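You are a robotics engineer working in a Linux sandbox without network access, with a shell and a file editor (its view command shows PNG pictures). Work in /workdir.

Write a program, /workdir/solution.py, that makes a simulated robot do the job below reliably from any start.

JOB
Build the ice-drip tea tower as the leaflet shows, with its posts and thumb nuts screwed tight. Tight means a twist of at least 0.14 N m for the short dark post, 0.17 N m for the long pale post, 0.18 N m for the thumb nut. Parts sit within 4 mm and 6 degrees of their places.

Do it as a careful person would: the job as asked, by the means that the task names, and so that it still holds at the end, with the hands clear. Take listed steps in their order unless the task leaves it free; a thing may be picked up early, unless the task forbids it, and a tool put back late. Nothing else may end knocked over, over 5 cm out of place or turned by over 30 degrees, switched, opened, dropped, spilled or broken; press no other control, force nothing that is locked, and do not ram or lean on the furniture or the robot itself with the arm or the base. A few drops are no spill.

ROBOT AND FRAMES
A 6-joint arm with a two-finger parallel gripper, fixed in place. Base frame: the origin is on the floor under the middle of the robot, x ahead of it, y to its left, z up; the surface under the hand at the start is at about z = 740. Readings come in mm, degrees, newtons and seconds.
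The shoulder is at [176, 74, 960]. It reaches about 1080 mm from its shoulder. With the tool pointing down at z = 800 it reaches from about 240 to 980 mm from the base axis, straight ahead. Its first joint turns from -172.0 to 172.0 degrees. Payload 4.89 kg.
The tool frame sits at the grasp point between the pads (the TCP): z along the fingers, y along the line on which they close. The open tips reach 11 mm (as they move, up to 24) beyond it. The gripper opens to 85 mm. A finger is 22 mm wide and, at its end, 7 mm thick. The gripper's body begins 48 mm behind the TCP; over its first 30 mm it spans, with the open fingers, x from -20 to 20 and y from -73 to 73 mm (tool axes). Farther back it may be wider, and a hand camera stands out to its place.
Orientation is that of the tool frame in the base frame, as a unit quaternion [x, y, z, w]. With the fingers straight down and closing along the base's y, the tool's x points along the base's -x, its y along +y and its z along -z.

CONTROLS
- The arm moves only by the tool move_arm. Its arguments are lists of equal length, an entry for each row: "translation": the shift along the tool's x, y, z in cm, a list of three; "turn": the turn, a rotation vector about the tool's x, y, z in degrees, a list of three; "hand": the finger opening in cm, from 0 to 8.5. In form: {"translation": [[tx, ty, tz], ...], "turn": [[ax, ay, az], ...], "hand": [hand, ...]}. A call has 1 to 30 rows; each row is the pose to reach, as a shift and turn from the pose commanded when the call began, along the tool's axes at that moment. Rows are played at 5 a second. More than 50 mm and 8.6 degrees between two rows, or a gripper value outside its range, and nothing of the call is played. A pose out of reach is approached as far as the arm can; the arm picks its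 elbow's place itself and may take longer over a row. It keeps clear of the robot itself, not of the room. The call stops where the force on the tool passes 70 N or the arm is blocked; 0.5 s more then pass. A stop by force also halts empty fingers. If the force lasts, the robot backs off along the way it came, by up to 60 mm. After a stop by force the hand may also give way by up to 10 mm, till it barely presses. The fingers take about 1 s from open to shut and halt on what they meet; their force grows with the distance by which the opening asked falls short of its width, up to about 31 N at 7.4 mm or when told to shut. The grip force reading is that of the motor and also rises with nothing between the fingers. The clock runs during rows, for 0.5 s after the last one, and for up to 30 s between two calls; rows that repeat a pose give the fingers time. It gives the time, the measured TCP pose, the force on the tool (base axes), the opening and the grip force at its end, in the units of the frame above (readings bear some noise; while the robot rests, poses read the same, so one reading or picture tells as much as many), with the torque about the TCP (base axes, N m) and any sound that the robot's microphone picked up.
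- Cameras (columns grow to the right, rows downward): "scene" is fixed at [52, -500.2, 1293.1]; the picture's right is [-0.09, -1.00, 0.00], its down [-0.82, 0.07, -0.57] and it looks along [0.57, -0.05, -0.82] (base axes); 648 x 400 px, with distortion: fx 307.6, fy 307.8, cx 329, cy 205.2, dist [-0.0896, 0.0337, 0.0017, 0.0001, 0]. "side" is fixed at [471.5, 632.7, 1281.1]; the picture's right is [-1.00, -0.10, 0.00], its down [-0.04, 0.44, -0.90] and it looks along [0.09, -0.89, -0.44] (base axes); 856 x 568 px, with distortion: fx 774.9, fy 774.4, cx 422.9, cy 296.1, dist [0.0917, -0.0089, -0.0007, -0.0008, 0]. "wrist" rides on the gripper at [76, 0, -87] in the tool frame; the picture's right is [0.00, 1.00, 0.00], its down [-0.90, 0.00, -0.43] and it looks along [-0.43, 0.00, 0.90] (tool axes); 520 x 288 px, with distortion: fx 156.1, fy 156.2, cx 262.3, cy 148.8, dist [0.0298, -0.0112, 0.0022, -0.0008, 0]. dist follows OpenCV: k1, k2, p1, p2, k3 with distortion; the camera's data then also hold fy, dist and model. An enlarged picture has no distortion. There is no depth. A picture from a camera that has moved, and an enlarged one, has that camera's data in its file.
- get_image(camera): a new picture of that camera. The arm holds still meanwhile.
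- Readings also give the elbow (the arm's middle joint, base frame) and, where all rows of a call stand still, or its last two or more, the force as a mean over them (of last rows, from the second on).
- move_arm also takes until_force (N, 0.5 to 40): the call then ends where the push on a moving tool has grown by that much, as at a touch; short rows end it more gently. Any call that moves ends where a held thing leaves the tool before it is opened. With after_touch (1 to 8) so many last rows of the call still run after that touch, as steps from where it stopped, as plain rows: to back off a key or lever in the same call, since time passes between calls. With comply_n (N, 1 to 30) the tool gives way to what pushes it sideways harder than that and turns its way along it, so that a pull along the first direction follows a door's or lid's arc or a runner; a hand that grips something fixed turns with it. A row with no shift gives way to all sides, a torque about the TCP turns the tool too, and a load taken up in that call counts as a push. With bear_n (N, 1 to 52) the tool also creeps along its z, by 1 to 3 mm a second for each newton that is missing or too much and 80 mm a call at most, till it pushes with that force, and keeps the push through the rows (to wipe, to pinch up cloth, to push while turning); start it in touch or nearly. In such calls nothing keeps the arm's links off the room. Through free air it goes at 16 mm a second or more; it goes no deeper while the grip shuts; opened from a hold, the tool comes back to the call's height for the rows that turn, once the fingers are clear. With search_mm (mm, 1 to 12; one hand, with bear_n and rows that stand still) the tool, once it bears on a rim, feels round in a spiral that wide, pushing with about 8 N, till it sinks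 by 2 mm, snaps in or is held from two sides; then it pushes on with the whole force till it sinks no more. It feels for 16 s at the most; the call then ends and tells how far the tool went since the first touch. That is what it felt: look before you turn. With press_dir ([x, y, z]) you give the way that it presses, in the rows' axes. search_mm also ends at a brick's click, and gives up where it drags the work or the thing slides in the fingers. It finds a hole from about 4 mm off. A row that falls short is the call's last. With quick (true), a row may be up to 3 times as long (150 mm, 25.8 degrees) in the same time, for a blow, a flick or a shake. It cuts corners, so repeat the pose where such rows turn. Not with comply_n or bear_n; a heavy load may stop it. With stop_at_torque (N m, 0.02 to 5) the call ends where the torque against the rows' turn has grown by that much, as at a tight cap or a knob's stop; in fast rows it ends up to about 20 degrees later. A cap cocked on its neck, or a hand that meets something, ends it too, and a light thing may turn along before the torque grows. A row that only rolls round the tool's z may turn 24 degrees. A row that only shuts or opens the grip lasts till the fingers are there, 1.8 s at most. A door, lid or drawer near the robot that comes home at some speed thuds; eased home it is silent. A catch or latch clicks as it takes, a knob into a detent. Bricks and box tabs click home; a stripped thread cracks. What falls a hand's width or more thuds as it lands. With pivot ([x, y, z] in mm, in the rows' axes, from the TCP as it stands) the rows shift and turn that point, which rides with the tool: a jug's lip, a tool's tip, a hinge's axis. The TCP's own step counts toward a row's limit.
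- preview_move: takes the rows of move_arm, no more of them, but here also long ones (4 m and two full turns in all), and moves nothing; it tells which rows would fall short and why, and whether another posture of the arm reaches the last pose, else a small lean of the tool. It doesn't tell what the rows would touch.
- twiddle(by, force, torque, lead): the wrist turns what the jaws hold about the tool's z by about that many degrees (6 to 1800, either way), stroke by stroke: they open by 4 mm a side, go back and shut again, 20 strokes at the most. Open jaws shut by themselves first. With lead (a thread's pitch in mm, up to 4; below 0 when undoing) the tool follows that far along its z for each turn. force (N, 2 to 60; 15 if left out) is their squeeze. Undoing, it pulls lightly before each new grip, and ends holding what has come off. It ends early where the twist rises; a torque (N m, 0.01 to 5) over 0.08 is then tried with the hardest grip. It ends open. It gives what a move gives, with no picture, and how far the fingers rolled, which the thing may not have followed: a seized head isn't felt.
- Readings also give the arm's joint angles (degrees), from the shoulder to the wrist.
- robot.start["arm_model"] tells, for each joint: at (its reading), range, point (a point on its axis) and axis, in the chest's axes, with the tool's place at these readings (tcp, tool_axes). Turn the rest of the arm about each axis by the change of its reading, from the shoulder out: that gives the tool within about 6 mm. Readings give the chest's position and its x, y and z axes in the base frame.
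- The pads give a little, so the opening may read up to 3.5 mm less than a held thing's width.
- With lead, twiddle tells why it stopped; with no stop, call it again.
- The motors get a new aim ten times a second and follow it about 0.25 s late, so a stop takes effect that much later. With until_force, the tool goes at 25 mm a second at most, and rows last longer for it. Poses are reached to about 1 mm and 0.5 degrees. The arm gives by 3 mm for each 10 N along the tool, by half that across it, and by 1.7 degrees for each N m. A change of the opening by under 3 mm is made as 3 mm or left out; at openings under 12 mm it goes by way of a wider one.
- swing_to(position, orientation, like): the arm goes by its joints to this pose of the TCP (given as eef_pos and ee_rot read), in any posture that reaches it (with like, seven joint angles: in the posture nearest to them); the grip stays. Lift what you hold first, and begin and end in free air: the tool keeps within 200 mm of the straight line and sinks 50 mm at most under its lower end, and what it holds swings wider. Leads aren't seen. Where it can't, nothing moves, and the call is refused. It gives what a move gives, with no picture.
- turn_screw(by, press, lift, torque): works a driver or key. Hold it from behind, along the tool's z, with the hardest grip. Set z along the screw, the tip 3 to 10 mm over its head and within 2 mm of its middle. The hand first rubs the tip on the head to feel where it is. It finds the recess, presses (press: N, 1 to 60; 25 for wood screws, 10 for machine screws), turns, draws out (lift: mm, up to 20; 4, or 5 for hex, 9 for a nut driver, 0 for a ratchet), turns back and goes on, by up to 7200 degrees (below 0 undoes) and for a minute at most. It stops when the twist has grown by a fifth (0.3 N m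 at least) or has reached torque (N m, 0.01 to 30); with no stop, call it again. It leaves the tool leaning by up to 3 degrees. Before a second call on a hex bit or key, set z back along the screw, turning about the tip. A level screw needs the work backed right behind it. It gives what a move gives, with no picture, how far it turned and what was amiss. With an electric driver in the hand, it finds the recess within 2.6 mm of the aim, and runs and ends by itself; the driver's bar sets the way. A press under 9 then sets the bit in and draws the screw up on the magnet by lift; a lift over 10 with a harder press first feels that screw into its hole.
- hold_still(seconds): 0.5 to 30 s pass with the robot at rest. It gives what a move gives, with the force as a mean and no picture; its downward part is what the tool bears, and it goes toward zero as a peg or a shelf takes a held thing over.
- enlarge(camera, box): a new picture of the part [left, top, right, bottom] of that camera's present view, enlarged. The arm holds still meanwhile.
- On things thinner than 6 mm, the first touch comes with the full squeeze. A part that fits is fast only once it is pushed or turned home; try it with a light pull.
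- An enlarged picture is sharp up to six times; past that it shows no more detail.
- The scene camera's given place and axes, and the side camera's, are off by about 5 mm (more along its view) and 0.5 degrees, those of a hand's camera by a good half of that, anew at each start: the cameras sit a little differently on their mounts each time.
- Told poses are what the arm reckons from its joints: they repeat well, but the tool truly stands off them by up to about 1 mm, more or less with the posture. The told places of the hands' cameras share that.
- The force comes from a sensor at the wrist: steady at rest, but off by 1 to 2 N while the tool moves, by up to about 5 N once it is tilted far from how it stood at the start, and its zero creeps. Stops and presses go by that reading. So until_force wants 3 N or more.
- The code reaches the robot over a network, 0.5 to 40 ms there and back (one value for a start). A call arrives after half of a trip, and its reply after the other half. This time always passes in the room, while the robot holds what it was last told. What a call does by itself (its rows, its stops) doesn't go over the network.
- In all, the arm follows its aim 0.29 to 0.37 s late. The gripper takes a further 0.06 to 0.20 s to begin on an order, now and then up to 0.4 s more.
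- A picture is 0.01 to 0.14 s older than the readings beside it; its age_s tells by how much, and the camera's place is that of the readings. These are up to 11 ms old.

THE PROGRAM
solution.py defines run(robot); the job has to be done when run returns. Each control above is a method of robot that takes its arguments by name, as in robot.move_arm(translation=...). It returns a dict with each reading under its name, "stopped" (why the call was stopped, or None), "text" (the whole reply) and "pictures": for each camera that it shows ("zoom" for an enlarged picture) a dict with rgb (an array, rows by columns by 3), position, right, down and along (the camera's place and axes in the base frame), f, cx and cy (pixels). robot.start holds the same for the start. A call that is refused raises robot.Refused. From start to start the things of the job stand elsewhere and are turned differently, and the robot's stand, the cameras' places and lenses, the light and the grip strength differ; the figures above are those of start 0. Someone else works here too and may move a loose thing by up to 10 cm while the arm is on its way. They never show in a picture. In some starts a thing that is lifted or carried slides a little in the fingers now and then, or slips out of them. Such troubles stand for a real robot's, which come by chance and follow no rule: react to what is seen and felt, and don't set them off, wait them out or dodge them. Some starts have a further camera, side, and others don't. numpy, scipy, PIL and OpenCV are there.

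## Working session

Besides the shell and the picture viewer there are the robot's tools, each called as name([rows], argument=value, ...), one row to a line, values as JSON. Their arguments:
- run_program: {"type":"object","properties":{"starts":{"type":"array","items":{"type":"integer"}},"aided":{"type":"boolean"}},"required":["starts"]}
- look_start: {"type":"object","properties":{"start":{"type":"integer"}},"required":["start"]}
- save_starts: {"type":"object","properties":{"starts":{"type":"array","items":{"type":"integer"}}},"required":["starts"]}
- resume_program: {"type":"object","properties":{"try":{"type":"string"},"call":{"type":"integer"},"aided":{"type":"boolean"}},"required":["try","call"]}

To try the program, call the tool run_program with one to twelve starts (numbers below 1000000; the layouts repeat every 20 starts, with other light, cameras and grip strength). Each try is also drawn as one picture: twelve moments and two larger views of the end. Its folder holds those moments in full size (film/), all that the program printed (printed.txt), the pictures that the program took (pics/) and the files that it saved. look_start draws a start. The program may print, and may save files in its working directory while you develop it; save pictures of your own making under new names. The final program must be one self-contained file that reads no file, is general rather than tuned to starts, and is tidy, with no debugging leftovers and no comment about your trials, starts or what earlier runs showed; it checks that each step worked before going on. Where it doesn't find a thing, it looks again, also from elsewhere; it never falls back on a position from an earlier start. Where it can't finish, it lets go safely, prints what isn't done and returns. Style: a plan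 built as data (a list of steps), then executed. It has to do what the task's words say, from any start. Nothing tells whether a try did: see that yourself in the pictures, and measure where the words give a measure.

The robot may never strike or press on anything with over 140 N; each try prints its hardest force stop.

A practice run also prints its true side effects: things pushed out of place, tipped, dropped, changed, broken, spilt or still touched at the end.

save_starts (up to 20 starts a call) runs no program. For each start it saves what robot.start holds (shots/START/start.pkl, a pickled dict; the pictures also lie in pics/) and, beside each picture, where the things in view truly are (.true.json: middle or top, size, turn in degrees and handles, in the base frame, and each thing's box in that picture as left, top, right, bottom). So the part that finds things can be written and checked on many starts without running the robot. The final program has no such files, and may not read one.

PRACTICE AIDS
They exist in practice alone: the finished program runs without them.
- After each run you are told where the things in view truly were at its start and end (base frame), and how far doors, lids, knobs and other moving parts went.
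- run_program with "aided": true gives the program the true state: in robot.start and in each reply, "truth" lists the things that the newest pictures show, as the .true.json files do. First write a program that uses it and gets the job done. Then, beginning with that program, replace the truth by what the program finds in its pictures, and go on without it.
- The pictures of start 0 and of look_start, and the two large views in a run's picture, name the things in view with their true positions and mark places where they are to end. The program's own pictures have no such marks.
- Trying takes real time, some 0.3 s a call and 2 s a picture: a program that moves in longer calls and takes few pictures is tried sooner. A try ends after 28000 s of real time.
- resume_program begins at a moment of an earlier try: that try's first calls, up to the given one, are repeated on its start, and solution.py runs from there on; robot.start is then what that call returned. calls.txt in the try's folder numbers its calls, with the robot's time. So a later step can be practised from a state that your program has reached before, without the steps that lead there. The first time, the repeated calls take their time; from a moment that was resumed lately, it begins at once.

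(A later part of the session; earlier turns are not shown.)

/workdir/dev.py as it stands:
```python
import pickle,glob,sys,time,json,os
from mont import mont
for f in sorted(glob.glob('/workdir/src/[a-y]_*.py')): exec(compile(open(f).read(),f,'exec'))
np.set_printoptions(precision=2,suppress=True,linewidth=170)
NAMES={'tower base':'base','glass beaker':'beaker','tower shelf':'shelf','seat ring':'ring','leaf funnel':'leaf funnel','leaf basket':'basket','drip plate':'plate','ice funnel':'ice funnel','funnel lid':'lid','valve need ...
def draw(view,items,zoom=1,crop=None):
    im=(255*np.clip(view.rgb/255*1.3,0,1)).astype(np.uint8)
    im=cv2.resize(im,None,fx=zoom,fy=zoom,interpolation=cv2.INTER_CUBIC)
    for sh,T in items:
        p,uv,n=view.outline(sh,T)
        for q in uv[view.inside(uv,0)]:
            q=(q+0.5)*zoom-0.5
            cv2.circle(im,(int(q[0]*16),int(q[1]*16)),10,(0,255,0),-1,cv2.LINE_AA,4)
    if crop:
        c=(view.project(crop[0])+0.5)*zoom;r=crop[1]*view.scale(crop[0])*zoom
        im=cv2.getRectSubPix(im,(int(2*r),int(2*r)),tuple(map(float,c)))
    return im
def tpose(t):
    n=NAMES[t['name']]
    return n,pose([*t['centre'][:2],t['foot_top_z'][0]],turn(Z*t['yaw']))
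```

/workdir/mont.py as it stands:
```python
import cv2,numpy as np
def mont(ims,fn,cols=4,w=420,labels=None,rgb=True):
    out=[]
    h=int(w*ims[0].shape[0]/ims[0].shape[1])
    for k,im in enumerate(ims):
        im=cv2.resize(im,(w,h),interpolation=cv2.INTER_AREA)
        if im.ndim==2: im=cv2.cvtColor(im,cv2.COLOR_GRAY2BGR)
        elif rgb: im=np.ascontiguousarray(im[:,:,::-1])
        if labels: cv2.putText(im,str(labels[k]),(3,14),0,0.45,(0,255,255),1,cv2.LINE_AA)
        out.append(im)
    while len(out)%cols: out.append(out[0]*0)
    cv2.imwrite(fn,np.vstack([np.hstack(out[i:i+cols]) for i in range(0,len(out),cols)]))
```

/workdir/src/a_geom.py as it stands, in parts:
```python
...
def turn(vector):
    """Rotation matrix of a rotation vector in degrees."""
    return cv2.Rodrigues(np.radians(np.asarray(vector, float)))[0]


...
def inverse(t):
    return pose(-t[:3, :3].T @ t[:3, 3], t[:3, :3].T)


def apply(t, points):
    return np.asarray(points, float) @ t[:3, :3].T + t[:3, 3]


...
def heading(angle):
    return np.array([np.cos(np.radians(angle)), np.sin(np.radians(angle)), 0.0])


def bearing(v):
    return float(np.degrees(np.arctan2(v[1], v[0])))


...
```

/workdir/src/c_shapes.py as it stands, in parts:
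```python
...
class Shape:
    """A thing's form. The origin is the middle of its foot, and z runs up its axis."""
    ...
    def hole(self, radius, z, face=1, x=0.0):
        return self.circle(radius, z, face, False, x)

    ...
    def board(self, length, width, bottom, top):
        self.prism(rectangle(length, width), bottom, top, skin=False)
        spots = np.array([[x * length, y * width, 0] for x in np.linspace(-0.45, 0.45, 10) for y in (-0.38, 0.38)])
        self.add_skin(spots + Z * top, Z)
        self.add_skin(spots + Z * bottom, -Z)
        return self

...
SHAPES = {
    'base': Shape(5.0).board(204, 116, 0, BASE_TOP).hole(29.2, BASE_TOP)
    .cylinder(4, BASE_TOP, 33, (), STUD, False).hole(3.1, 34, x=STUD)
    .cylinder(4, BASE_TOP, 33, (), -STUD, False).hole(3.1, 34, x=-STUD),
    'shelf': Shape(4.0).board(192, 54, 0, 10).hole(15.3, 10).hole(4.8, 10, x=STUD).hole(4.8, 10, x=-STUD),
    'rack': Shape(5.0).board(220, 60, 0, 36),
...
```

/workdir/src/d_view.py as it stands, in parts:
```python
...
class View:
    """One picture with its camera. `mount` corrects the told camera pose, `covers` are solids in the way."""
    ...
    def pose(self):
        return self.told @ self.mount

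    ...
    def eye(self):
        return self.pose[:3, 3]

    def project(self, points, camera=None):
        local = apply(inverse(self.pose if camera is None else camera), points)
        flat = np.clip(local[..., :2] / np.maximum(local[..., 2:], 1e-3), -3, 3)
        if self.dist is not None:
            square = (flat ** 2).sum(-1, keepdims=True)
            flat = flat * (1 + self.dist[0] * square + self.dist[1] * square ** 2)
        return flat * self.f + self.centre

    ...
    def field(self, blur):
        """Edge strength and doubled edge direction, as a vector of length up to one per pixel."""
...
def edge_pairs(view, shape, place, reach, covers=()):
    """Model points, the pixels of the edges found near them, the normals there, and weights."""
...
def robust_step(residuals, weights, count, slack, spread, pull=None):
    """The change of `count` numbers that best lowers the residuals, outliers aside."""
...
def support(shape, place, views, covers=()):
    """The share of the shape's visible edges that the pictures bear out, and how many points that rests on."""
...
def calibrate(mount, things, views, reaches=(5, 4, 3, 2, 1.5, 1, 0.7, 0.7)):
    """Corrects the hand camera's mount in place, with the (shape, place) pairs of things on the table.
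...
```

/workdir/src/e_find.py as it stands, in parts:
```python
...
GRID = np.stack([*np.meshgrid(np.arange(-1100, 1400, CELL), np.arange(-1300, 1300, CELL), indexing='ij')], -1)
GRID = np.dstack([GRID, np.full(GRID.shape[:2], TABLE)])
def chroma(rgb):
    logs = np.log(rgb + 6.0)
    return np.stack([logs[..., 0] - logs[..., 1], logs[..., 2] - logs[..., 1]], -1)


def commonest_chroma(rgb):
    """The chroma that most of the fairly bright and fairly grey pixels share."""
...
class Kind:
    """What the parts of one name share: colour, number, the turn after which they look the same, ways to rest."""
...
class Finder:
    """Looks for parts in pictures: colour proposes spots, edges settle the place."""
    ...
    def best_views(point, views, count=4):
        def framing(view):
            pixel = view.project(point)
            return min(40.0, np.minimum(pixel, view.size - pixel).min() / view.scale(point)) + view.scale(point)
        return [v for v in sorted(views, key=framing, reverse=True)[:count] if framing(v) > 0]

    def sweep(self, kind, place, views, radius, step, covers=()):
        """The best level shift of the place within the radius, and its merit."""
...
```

View /workdir/v/a.png

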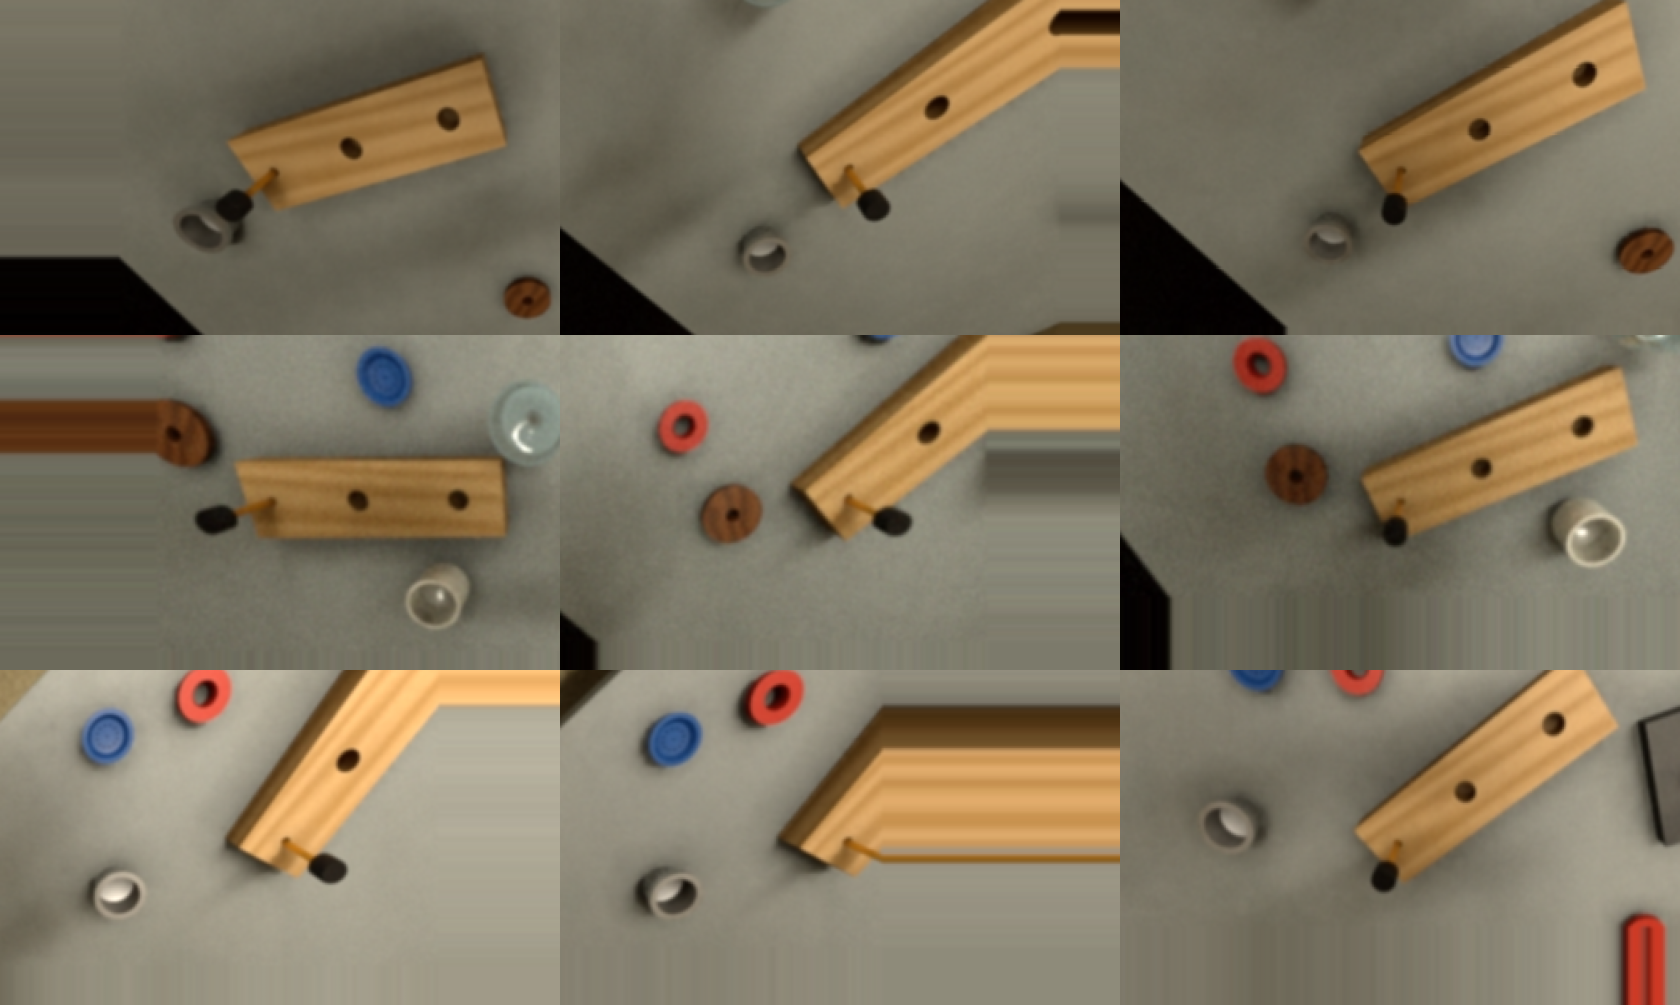

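```bash
cd /workdir; cat > t6.py <<'E'
from dev import *
ims=[]
for f in sys.argv[1:]:
    d=pickle.load(open(f,'rb'));mount=np.eye(4)
    views=[View(x['pic'],mount) for x in d['shots']]
    b=[t for t in d['truth'] if t['name']=='tower base'][0]
    calibrate(mount,[(SHAPES['base'],tpose(b)[1])],views)
    nd=[t for t in d['truth'] if t['name']=='valve needle'][0]
    c=np.array([*nd['centre'][:2],760.])
    sv=[v for v,x in zip(views,d['shots']) if x['tag']=='survey']
    g=commonest_chroma(np.vstack([v.rgb for v in sv]));F=Finder(g,np.ones(GRID.shape[:2],bool))
    def mk(p): return Shape(5.0).board(p[0],p[1],0,p[2]).hole(p[5],p[2],x=p[3]).hole(p[5],p[2],x=p[4])
    p=np.array([230,70,30,-10,75,9.]);k=Kind('rack','pale',1,360,(0,));k.shape=mk(p)
    best=None
    for yaw in range(0,360,6):
        T=pose([*(c+heading(yaw)*92)[:2],740],turn(Z*yaw))
        pl,m=F.sweep(k,T,Finder.best_views(T[:3,3],views,4),15,5)
        if best is None or m>best[1]: best=(pl,m)
    T=best[0];vs=Finder.best_views(T[:3,3],views,7)
    for reach in (6,5,4,3,2,1.5,1,1,.7):
        sh=mk(p);found=[(v,edge_pairs(v,sh,T,reach)) for v in vs];found=[x for x in found if x[1] is not None]
        def res(ch):
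            out=[]
            for v,pr in found:
                L=apply(inverse(T),pr[0]);q=L.copy()
                edge=(np.abs(L[:,0])>p[0]/2-.01)|(np.abs(L[:,1])>p[1]/2-.01)
                q[edge,0]*=1+ch[3]/p[0];q[edge,1]*=1+ch[4]/p[1];q[:,2]*=1+ch[5]/p[2]
                for i in (3,4):
                    h=~edge&(np.abs(L[:,0]-p[i])<15);q[h,:2]=(L[h,:2]-[p[i],0])*(1+ch[8]/p[5])+[p[i]+ch[3+i],0]
                W=apply(T@pose([ch[0],ch[1],0],turn(Z*ch[2])),q)
                out.append(((v.project(W)-pr[1])*pr[2]).sum(1))
            return np.concatenate(out)
        ch=robust_step(res,np.concatenate([pr[3] for v,pr in found]),9,[20]*9,max(.8,reach*.6))
        T=T@pose([ch[0],ch[1],0],turn(Z*ch[2]));p+=ch[3:]
    print(p,apply(inverse(T),c),support(mk(p),T,vs),bearing(T[:3,0]))
    ims+=[draw(v,[(mk(p),T)],3,(T[:3,3]+Z*20,150)) for v in vs[:2]]
mont(ims,'v/a.png',cols=4,w=400)
E
python3 t6.py runs/006_start{21,23,30,35,36,32}/data.pkl
```

```text
[230.53  68.34  31.79 -14.95  75.09   9.02] [-93.08   1.33  20.  ] (0.8808128800405778, 722) 44.20870227901478
[230.2   68.41  31.88 -14.78  74.93   8.59] [-94.27  -1.11  20.  ] (0.8280842704371807, 557) 45.015185609548006
[230.15  68.27  31.97 -15.04  74.94   8.84] [-94.73  -0.55  20.  ] (0.8991943908962199, 516) 65.52021245990528
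[230.14  68.27  32.   -14.98  75.05   9.02] [-94.03  -0.04  20.  ] (0.897090006244385, 959) 47.63383330826836
[229.99  68.16  32.47 -14.93  75.     9.12] [-93.61  -0.87  20.  ] (0.8891361840022969, 670) 34.955223273246474
[230.3   68.18  32.15 -15.01  74.96   8.91] [-92.14  -0.17  20.  ] (0.9059198234378294, 874) 63.249966362842734
```

View /workdir/v/a.png

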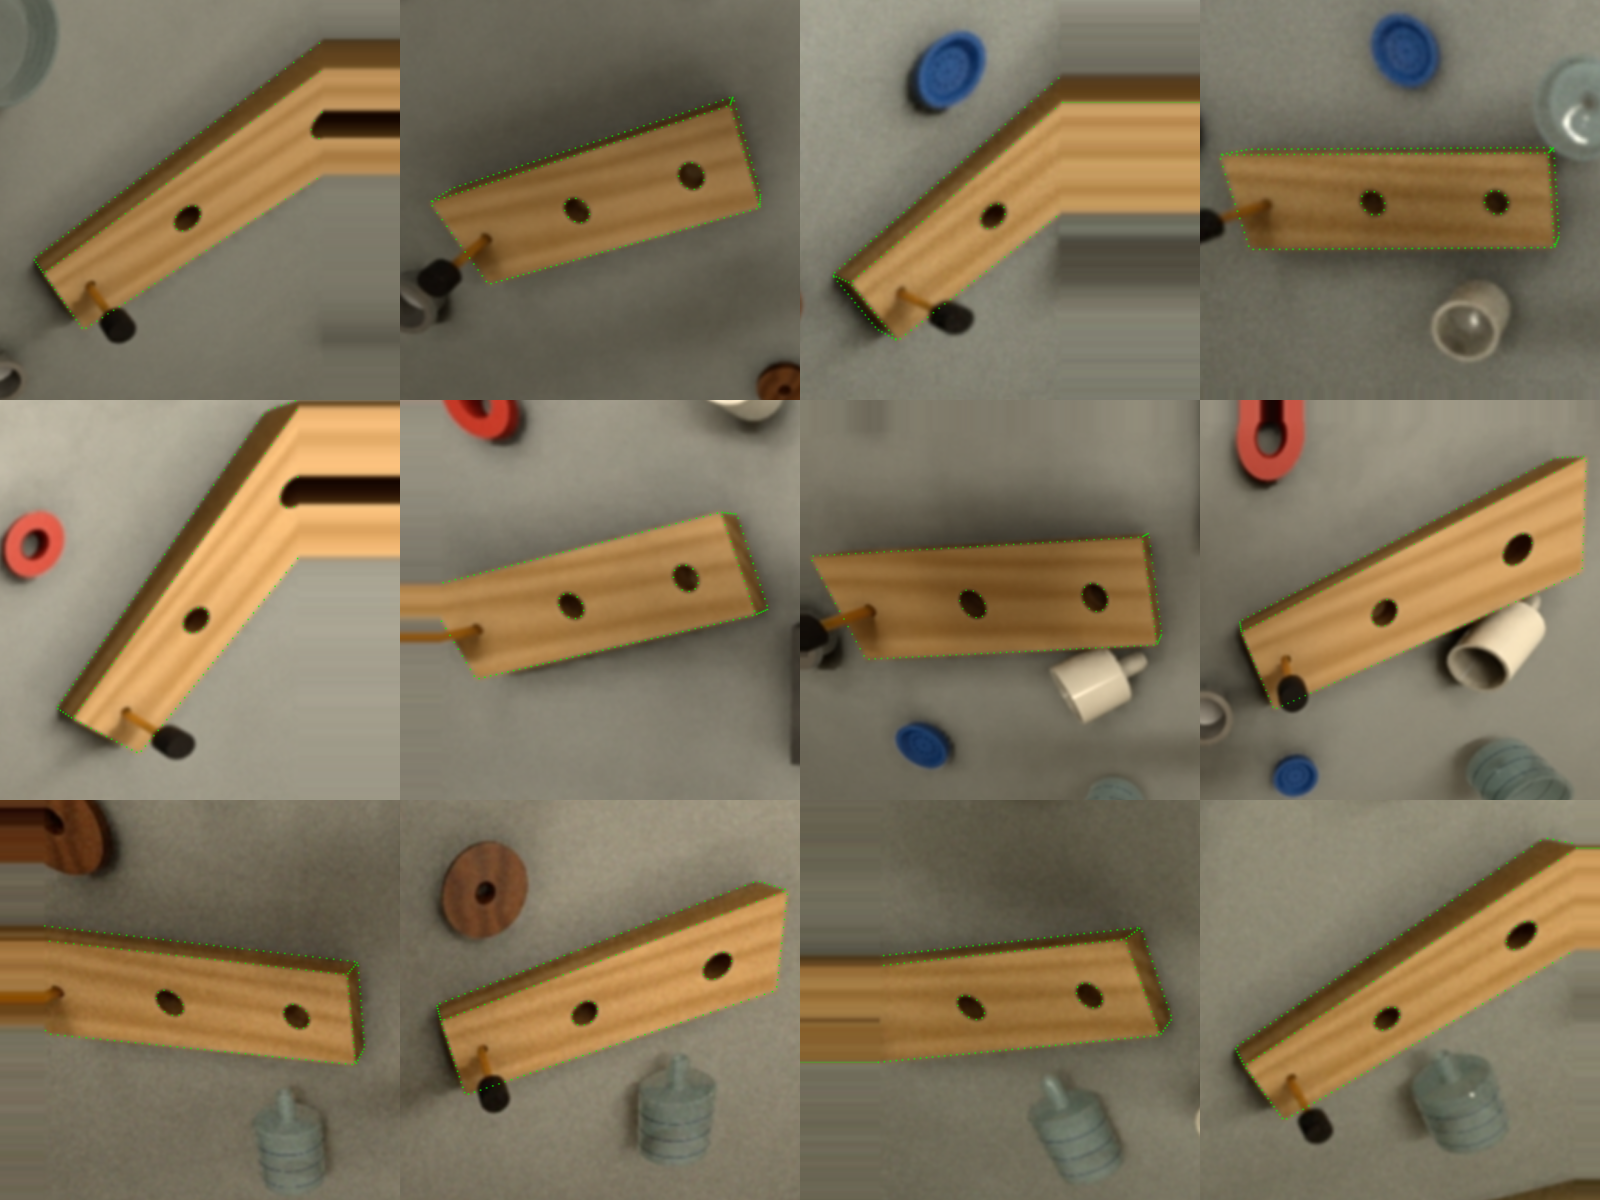

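```bash
cd /workdir; cat > t7.py <<'E'
from dev import *
d=pickle.load(open(sys.argv[1],'rb'))
mont([x['pic']['rgb'] for x in d['shots']]+[cv2.resize(d['start']['pictures']['scene']['rgb'],(520,289))],'v/a.png',cols=4,w=400)
E
python3 t7.py runs/006_start30/data.pkl
```

```text
(no output)
```

View /workdir/v/a.png

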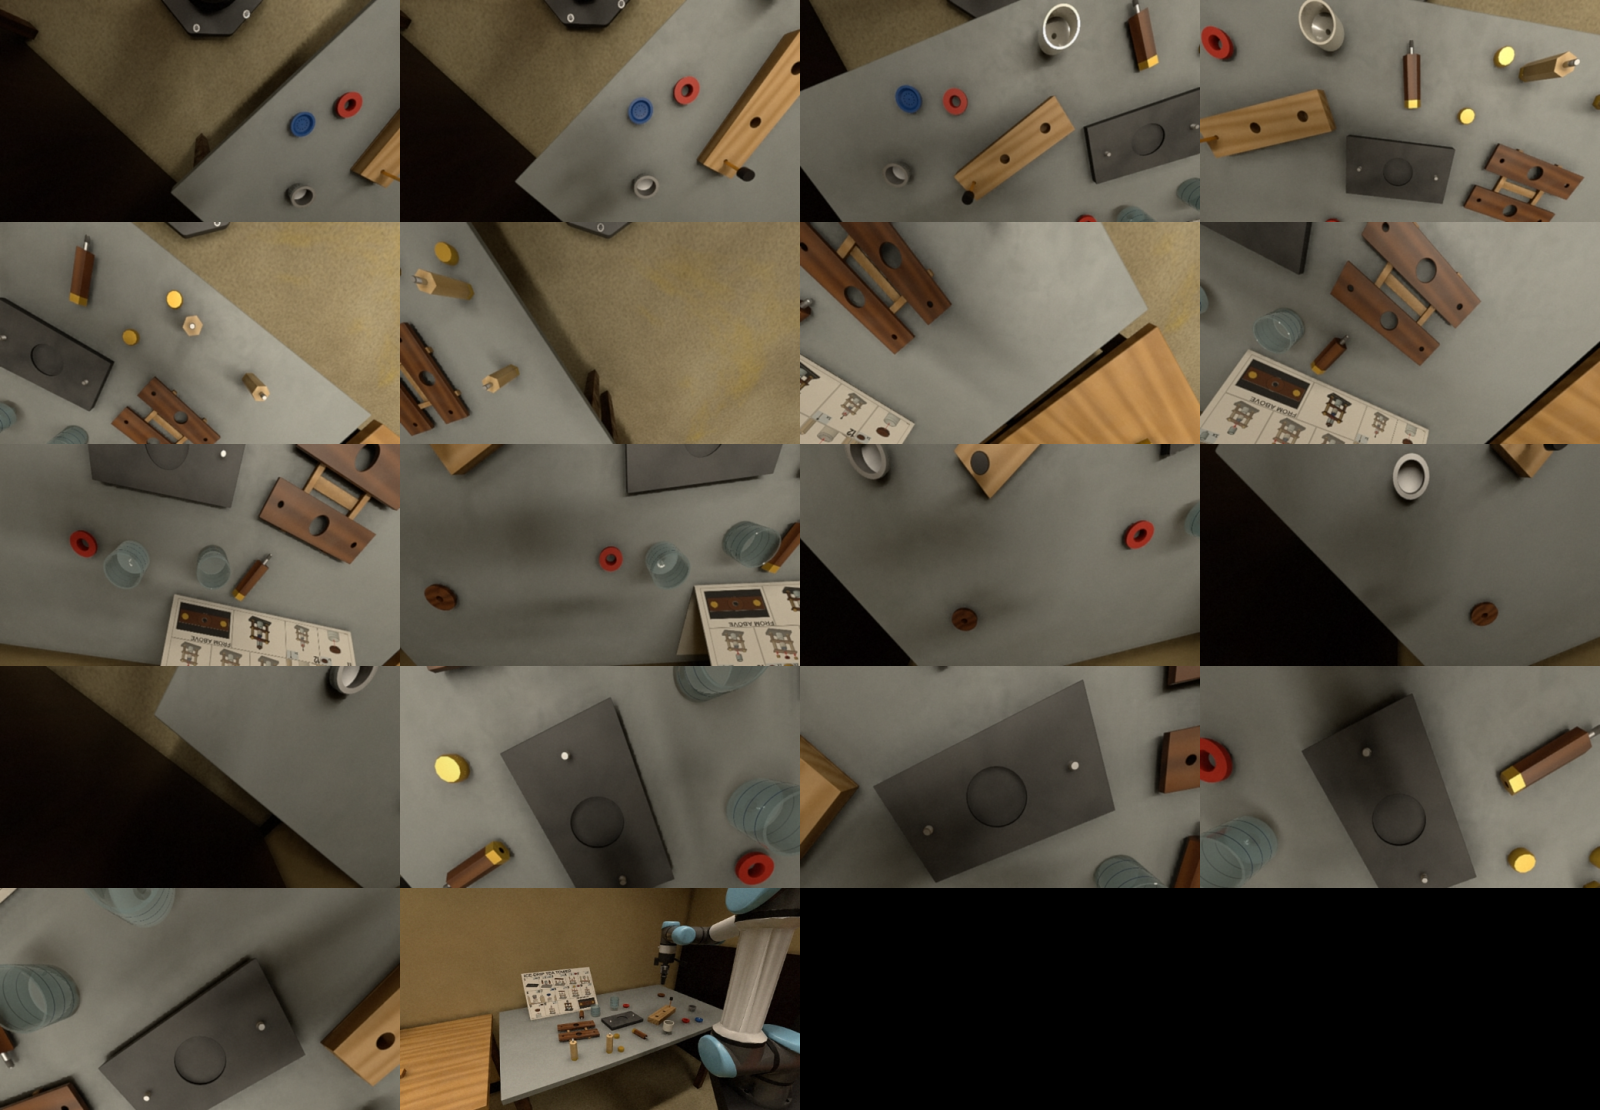

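```bash
cd /workdir; cat > t8.py <<'E'
from dev import *
for f in sys.argv[1:]:
    d=pickle.load(open(f,'rb'));mount=np.eye(4)
    sv=[View(x['pic'],mount) for x in d['shots'] if x['tag']=='survey']
    g=commonest_chroma(np.vstack([v.rgb for v in sv]))
    ims=[]
    for v in sv[6:10]:
        c=chroma(v.rgb)-g
        ims+=[v.rgb.astype(np.uint8),np.dstack([np.clip(128+c[...,0]*600,0,255)]*3).astype(np.uint8),np.dstack([np.clip(128+c[...,1]*600,0,255)]*3).astype(np.uint8),np.dstack([np.clip(255*cv2.GaussianBlur(np.linalg.norm(v.field(0.5),axis=2),(0,0),7),0,255)]*3).astype(np.uint8)]
    mont(ims,'v/a.png',cols=4,w=400)
    v=sv[8];c=chroma(v.rgb)-g;print(c[270,300],c[250,420],c[240,360])
E
python3 t8.py runs/006_start30/data.pkl
```

```text
[ 0.06 -0.06] [ 0.04 -0.03] [ 0.04 -0.03]
```

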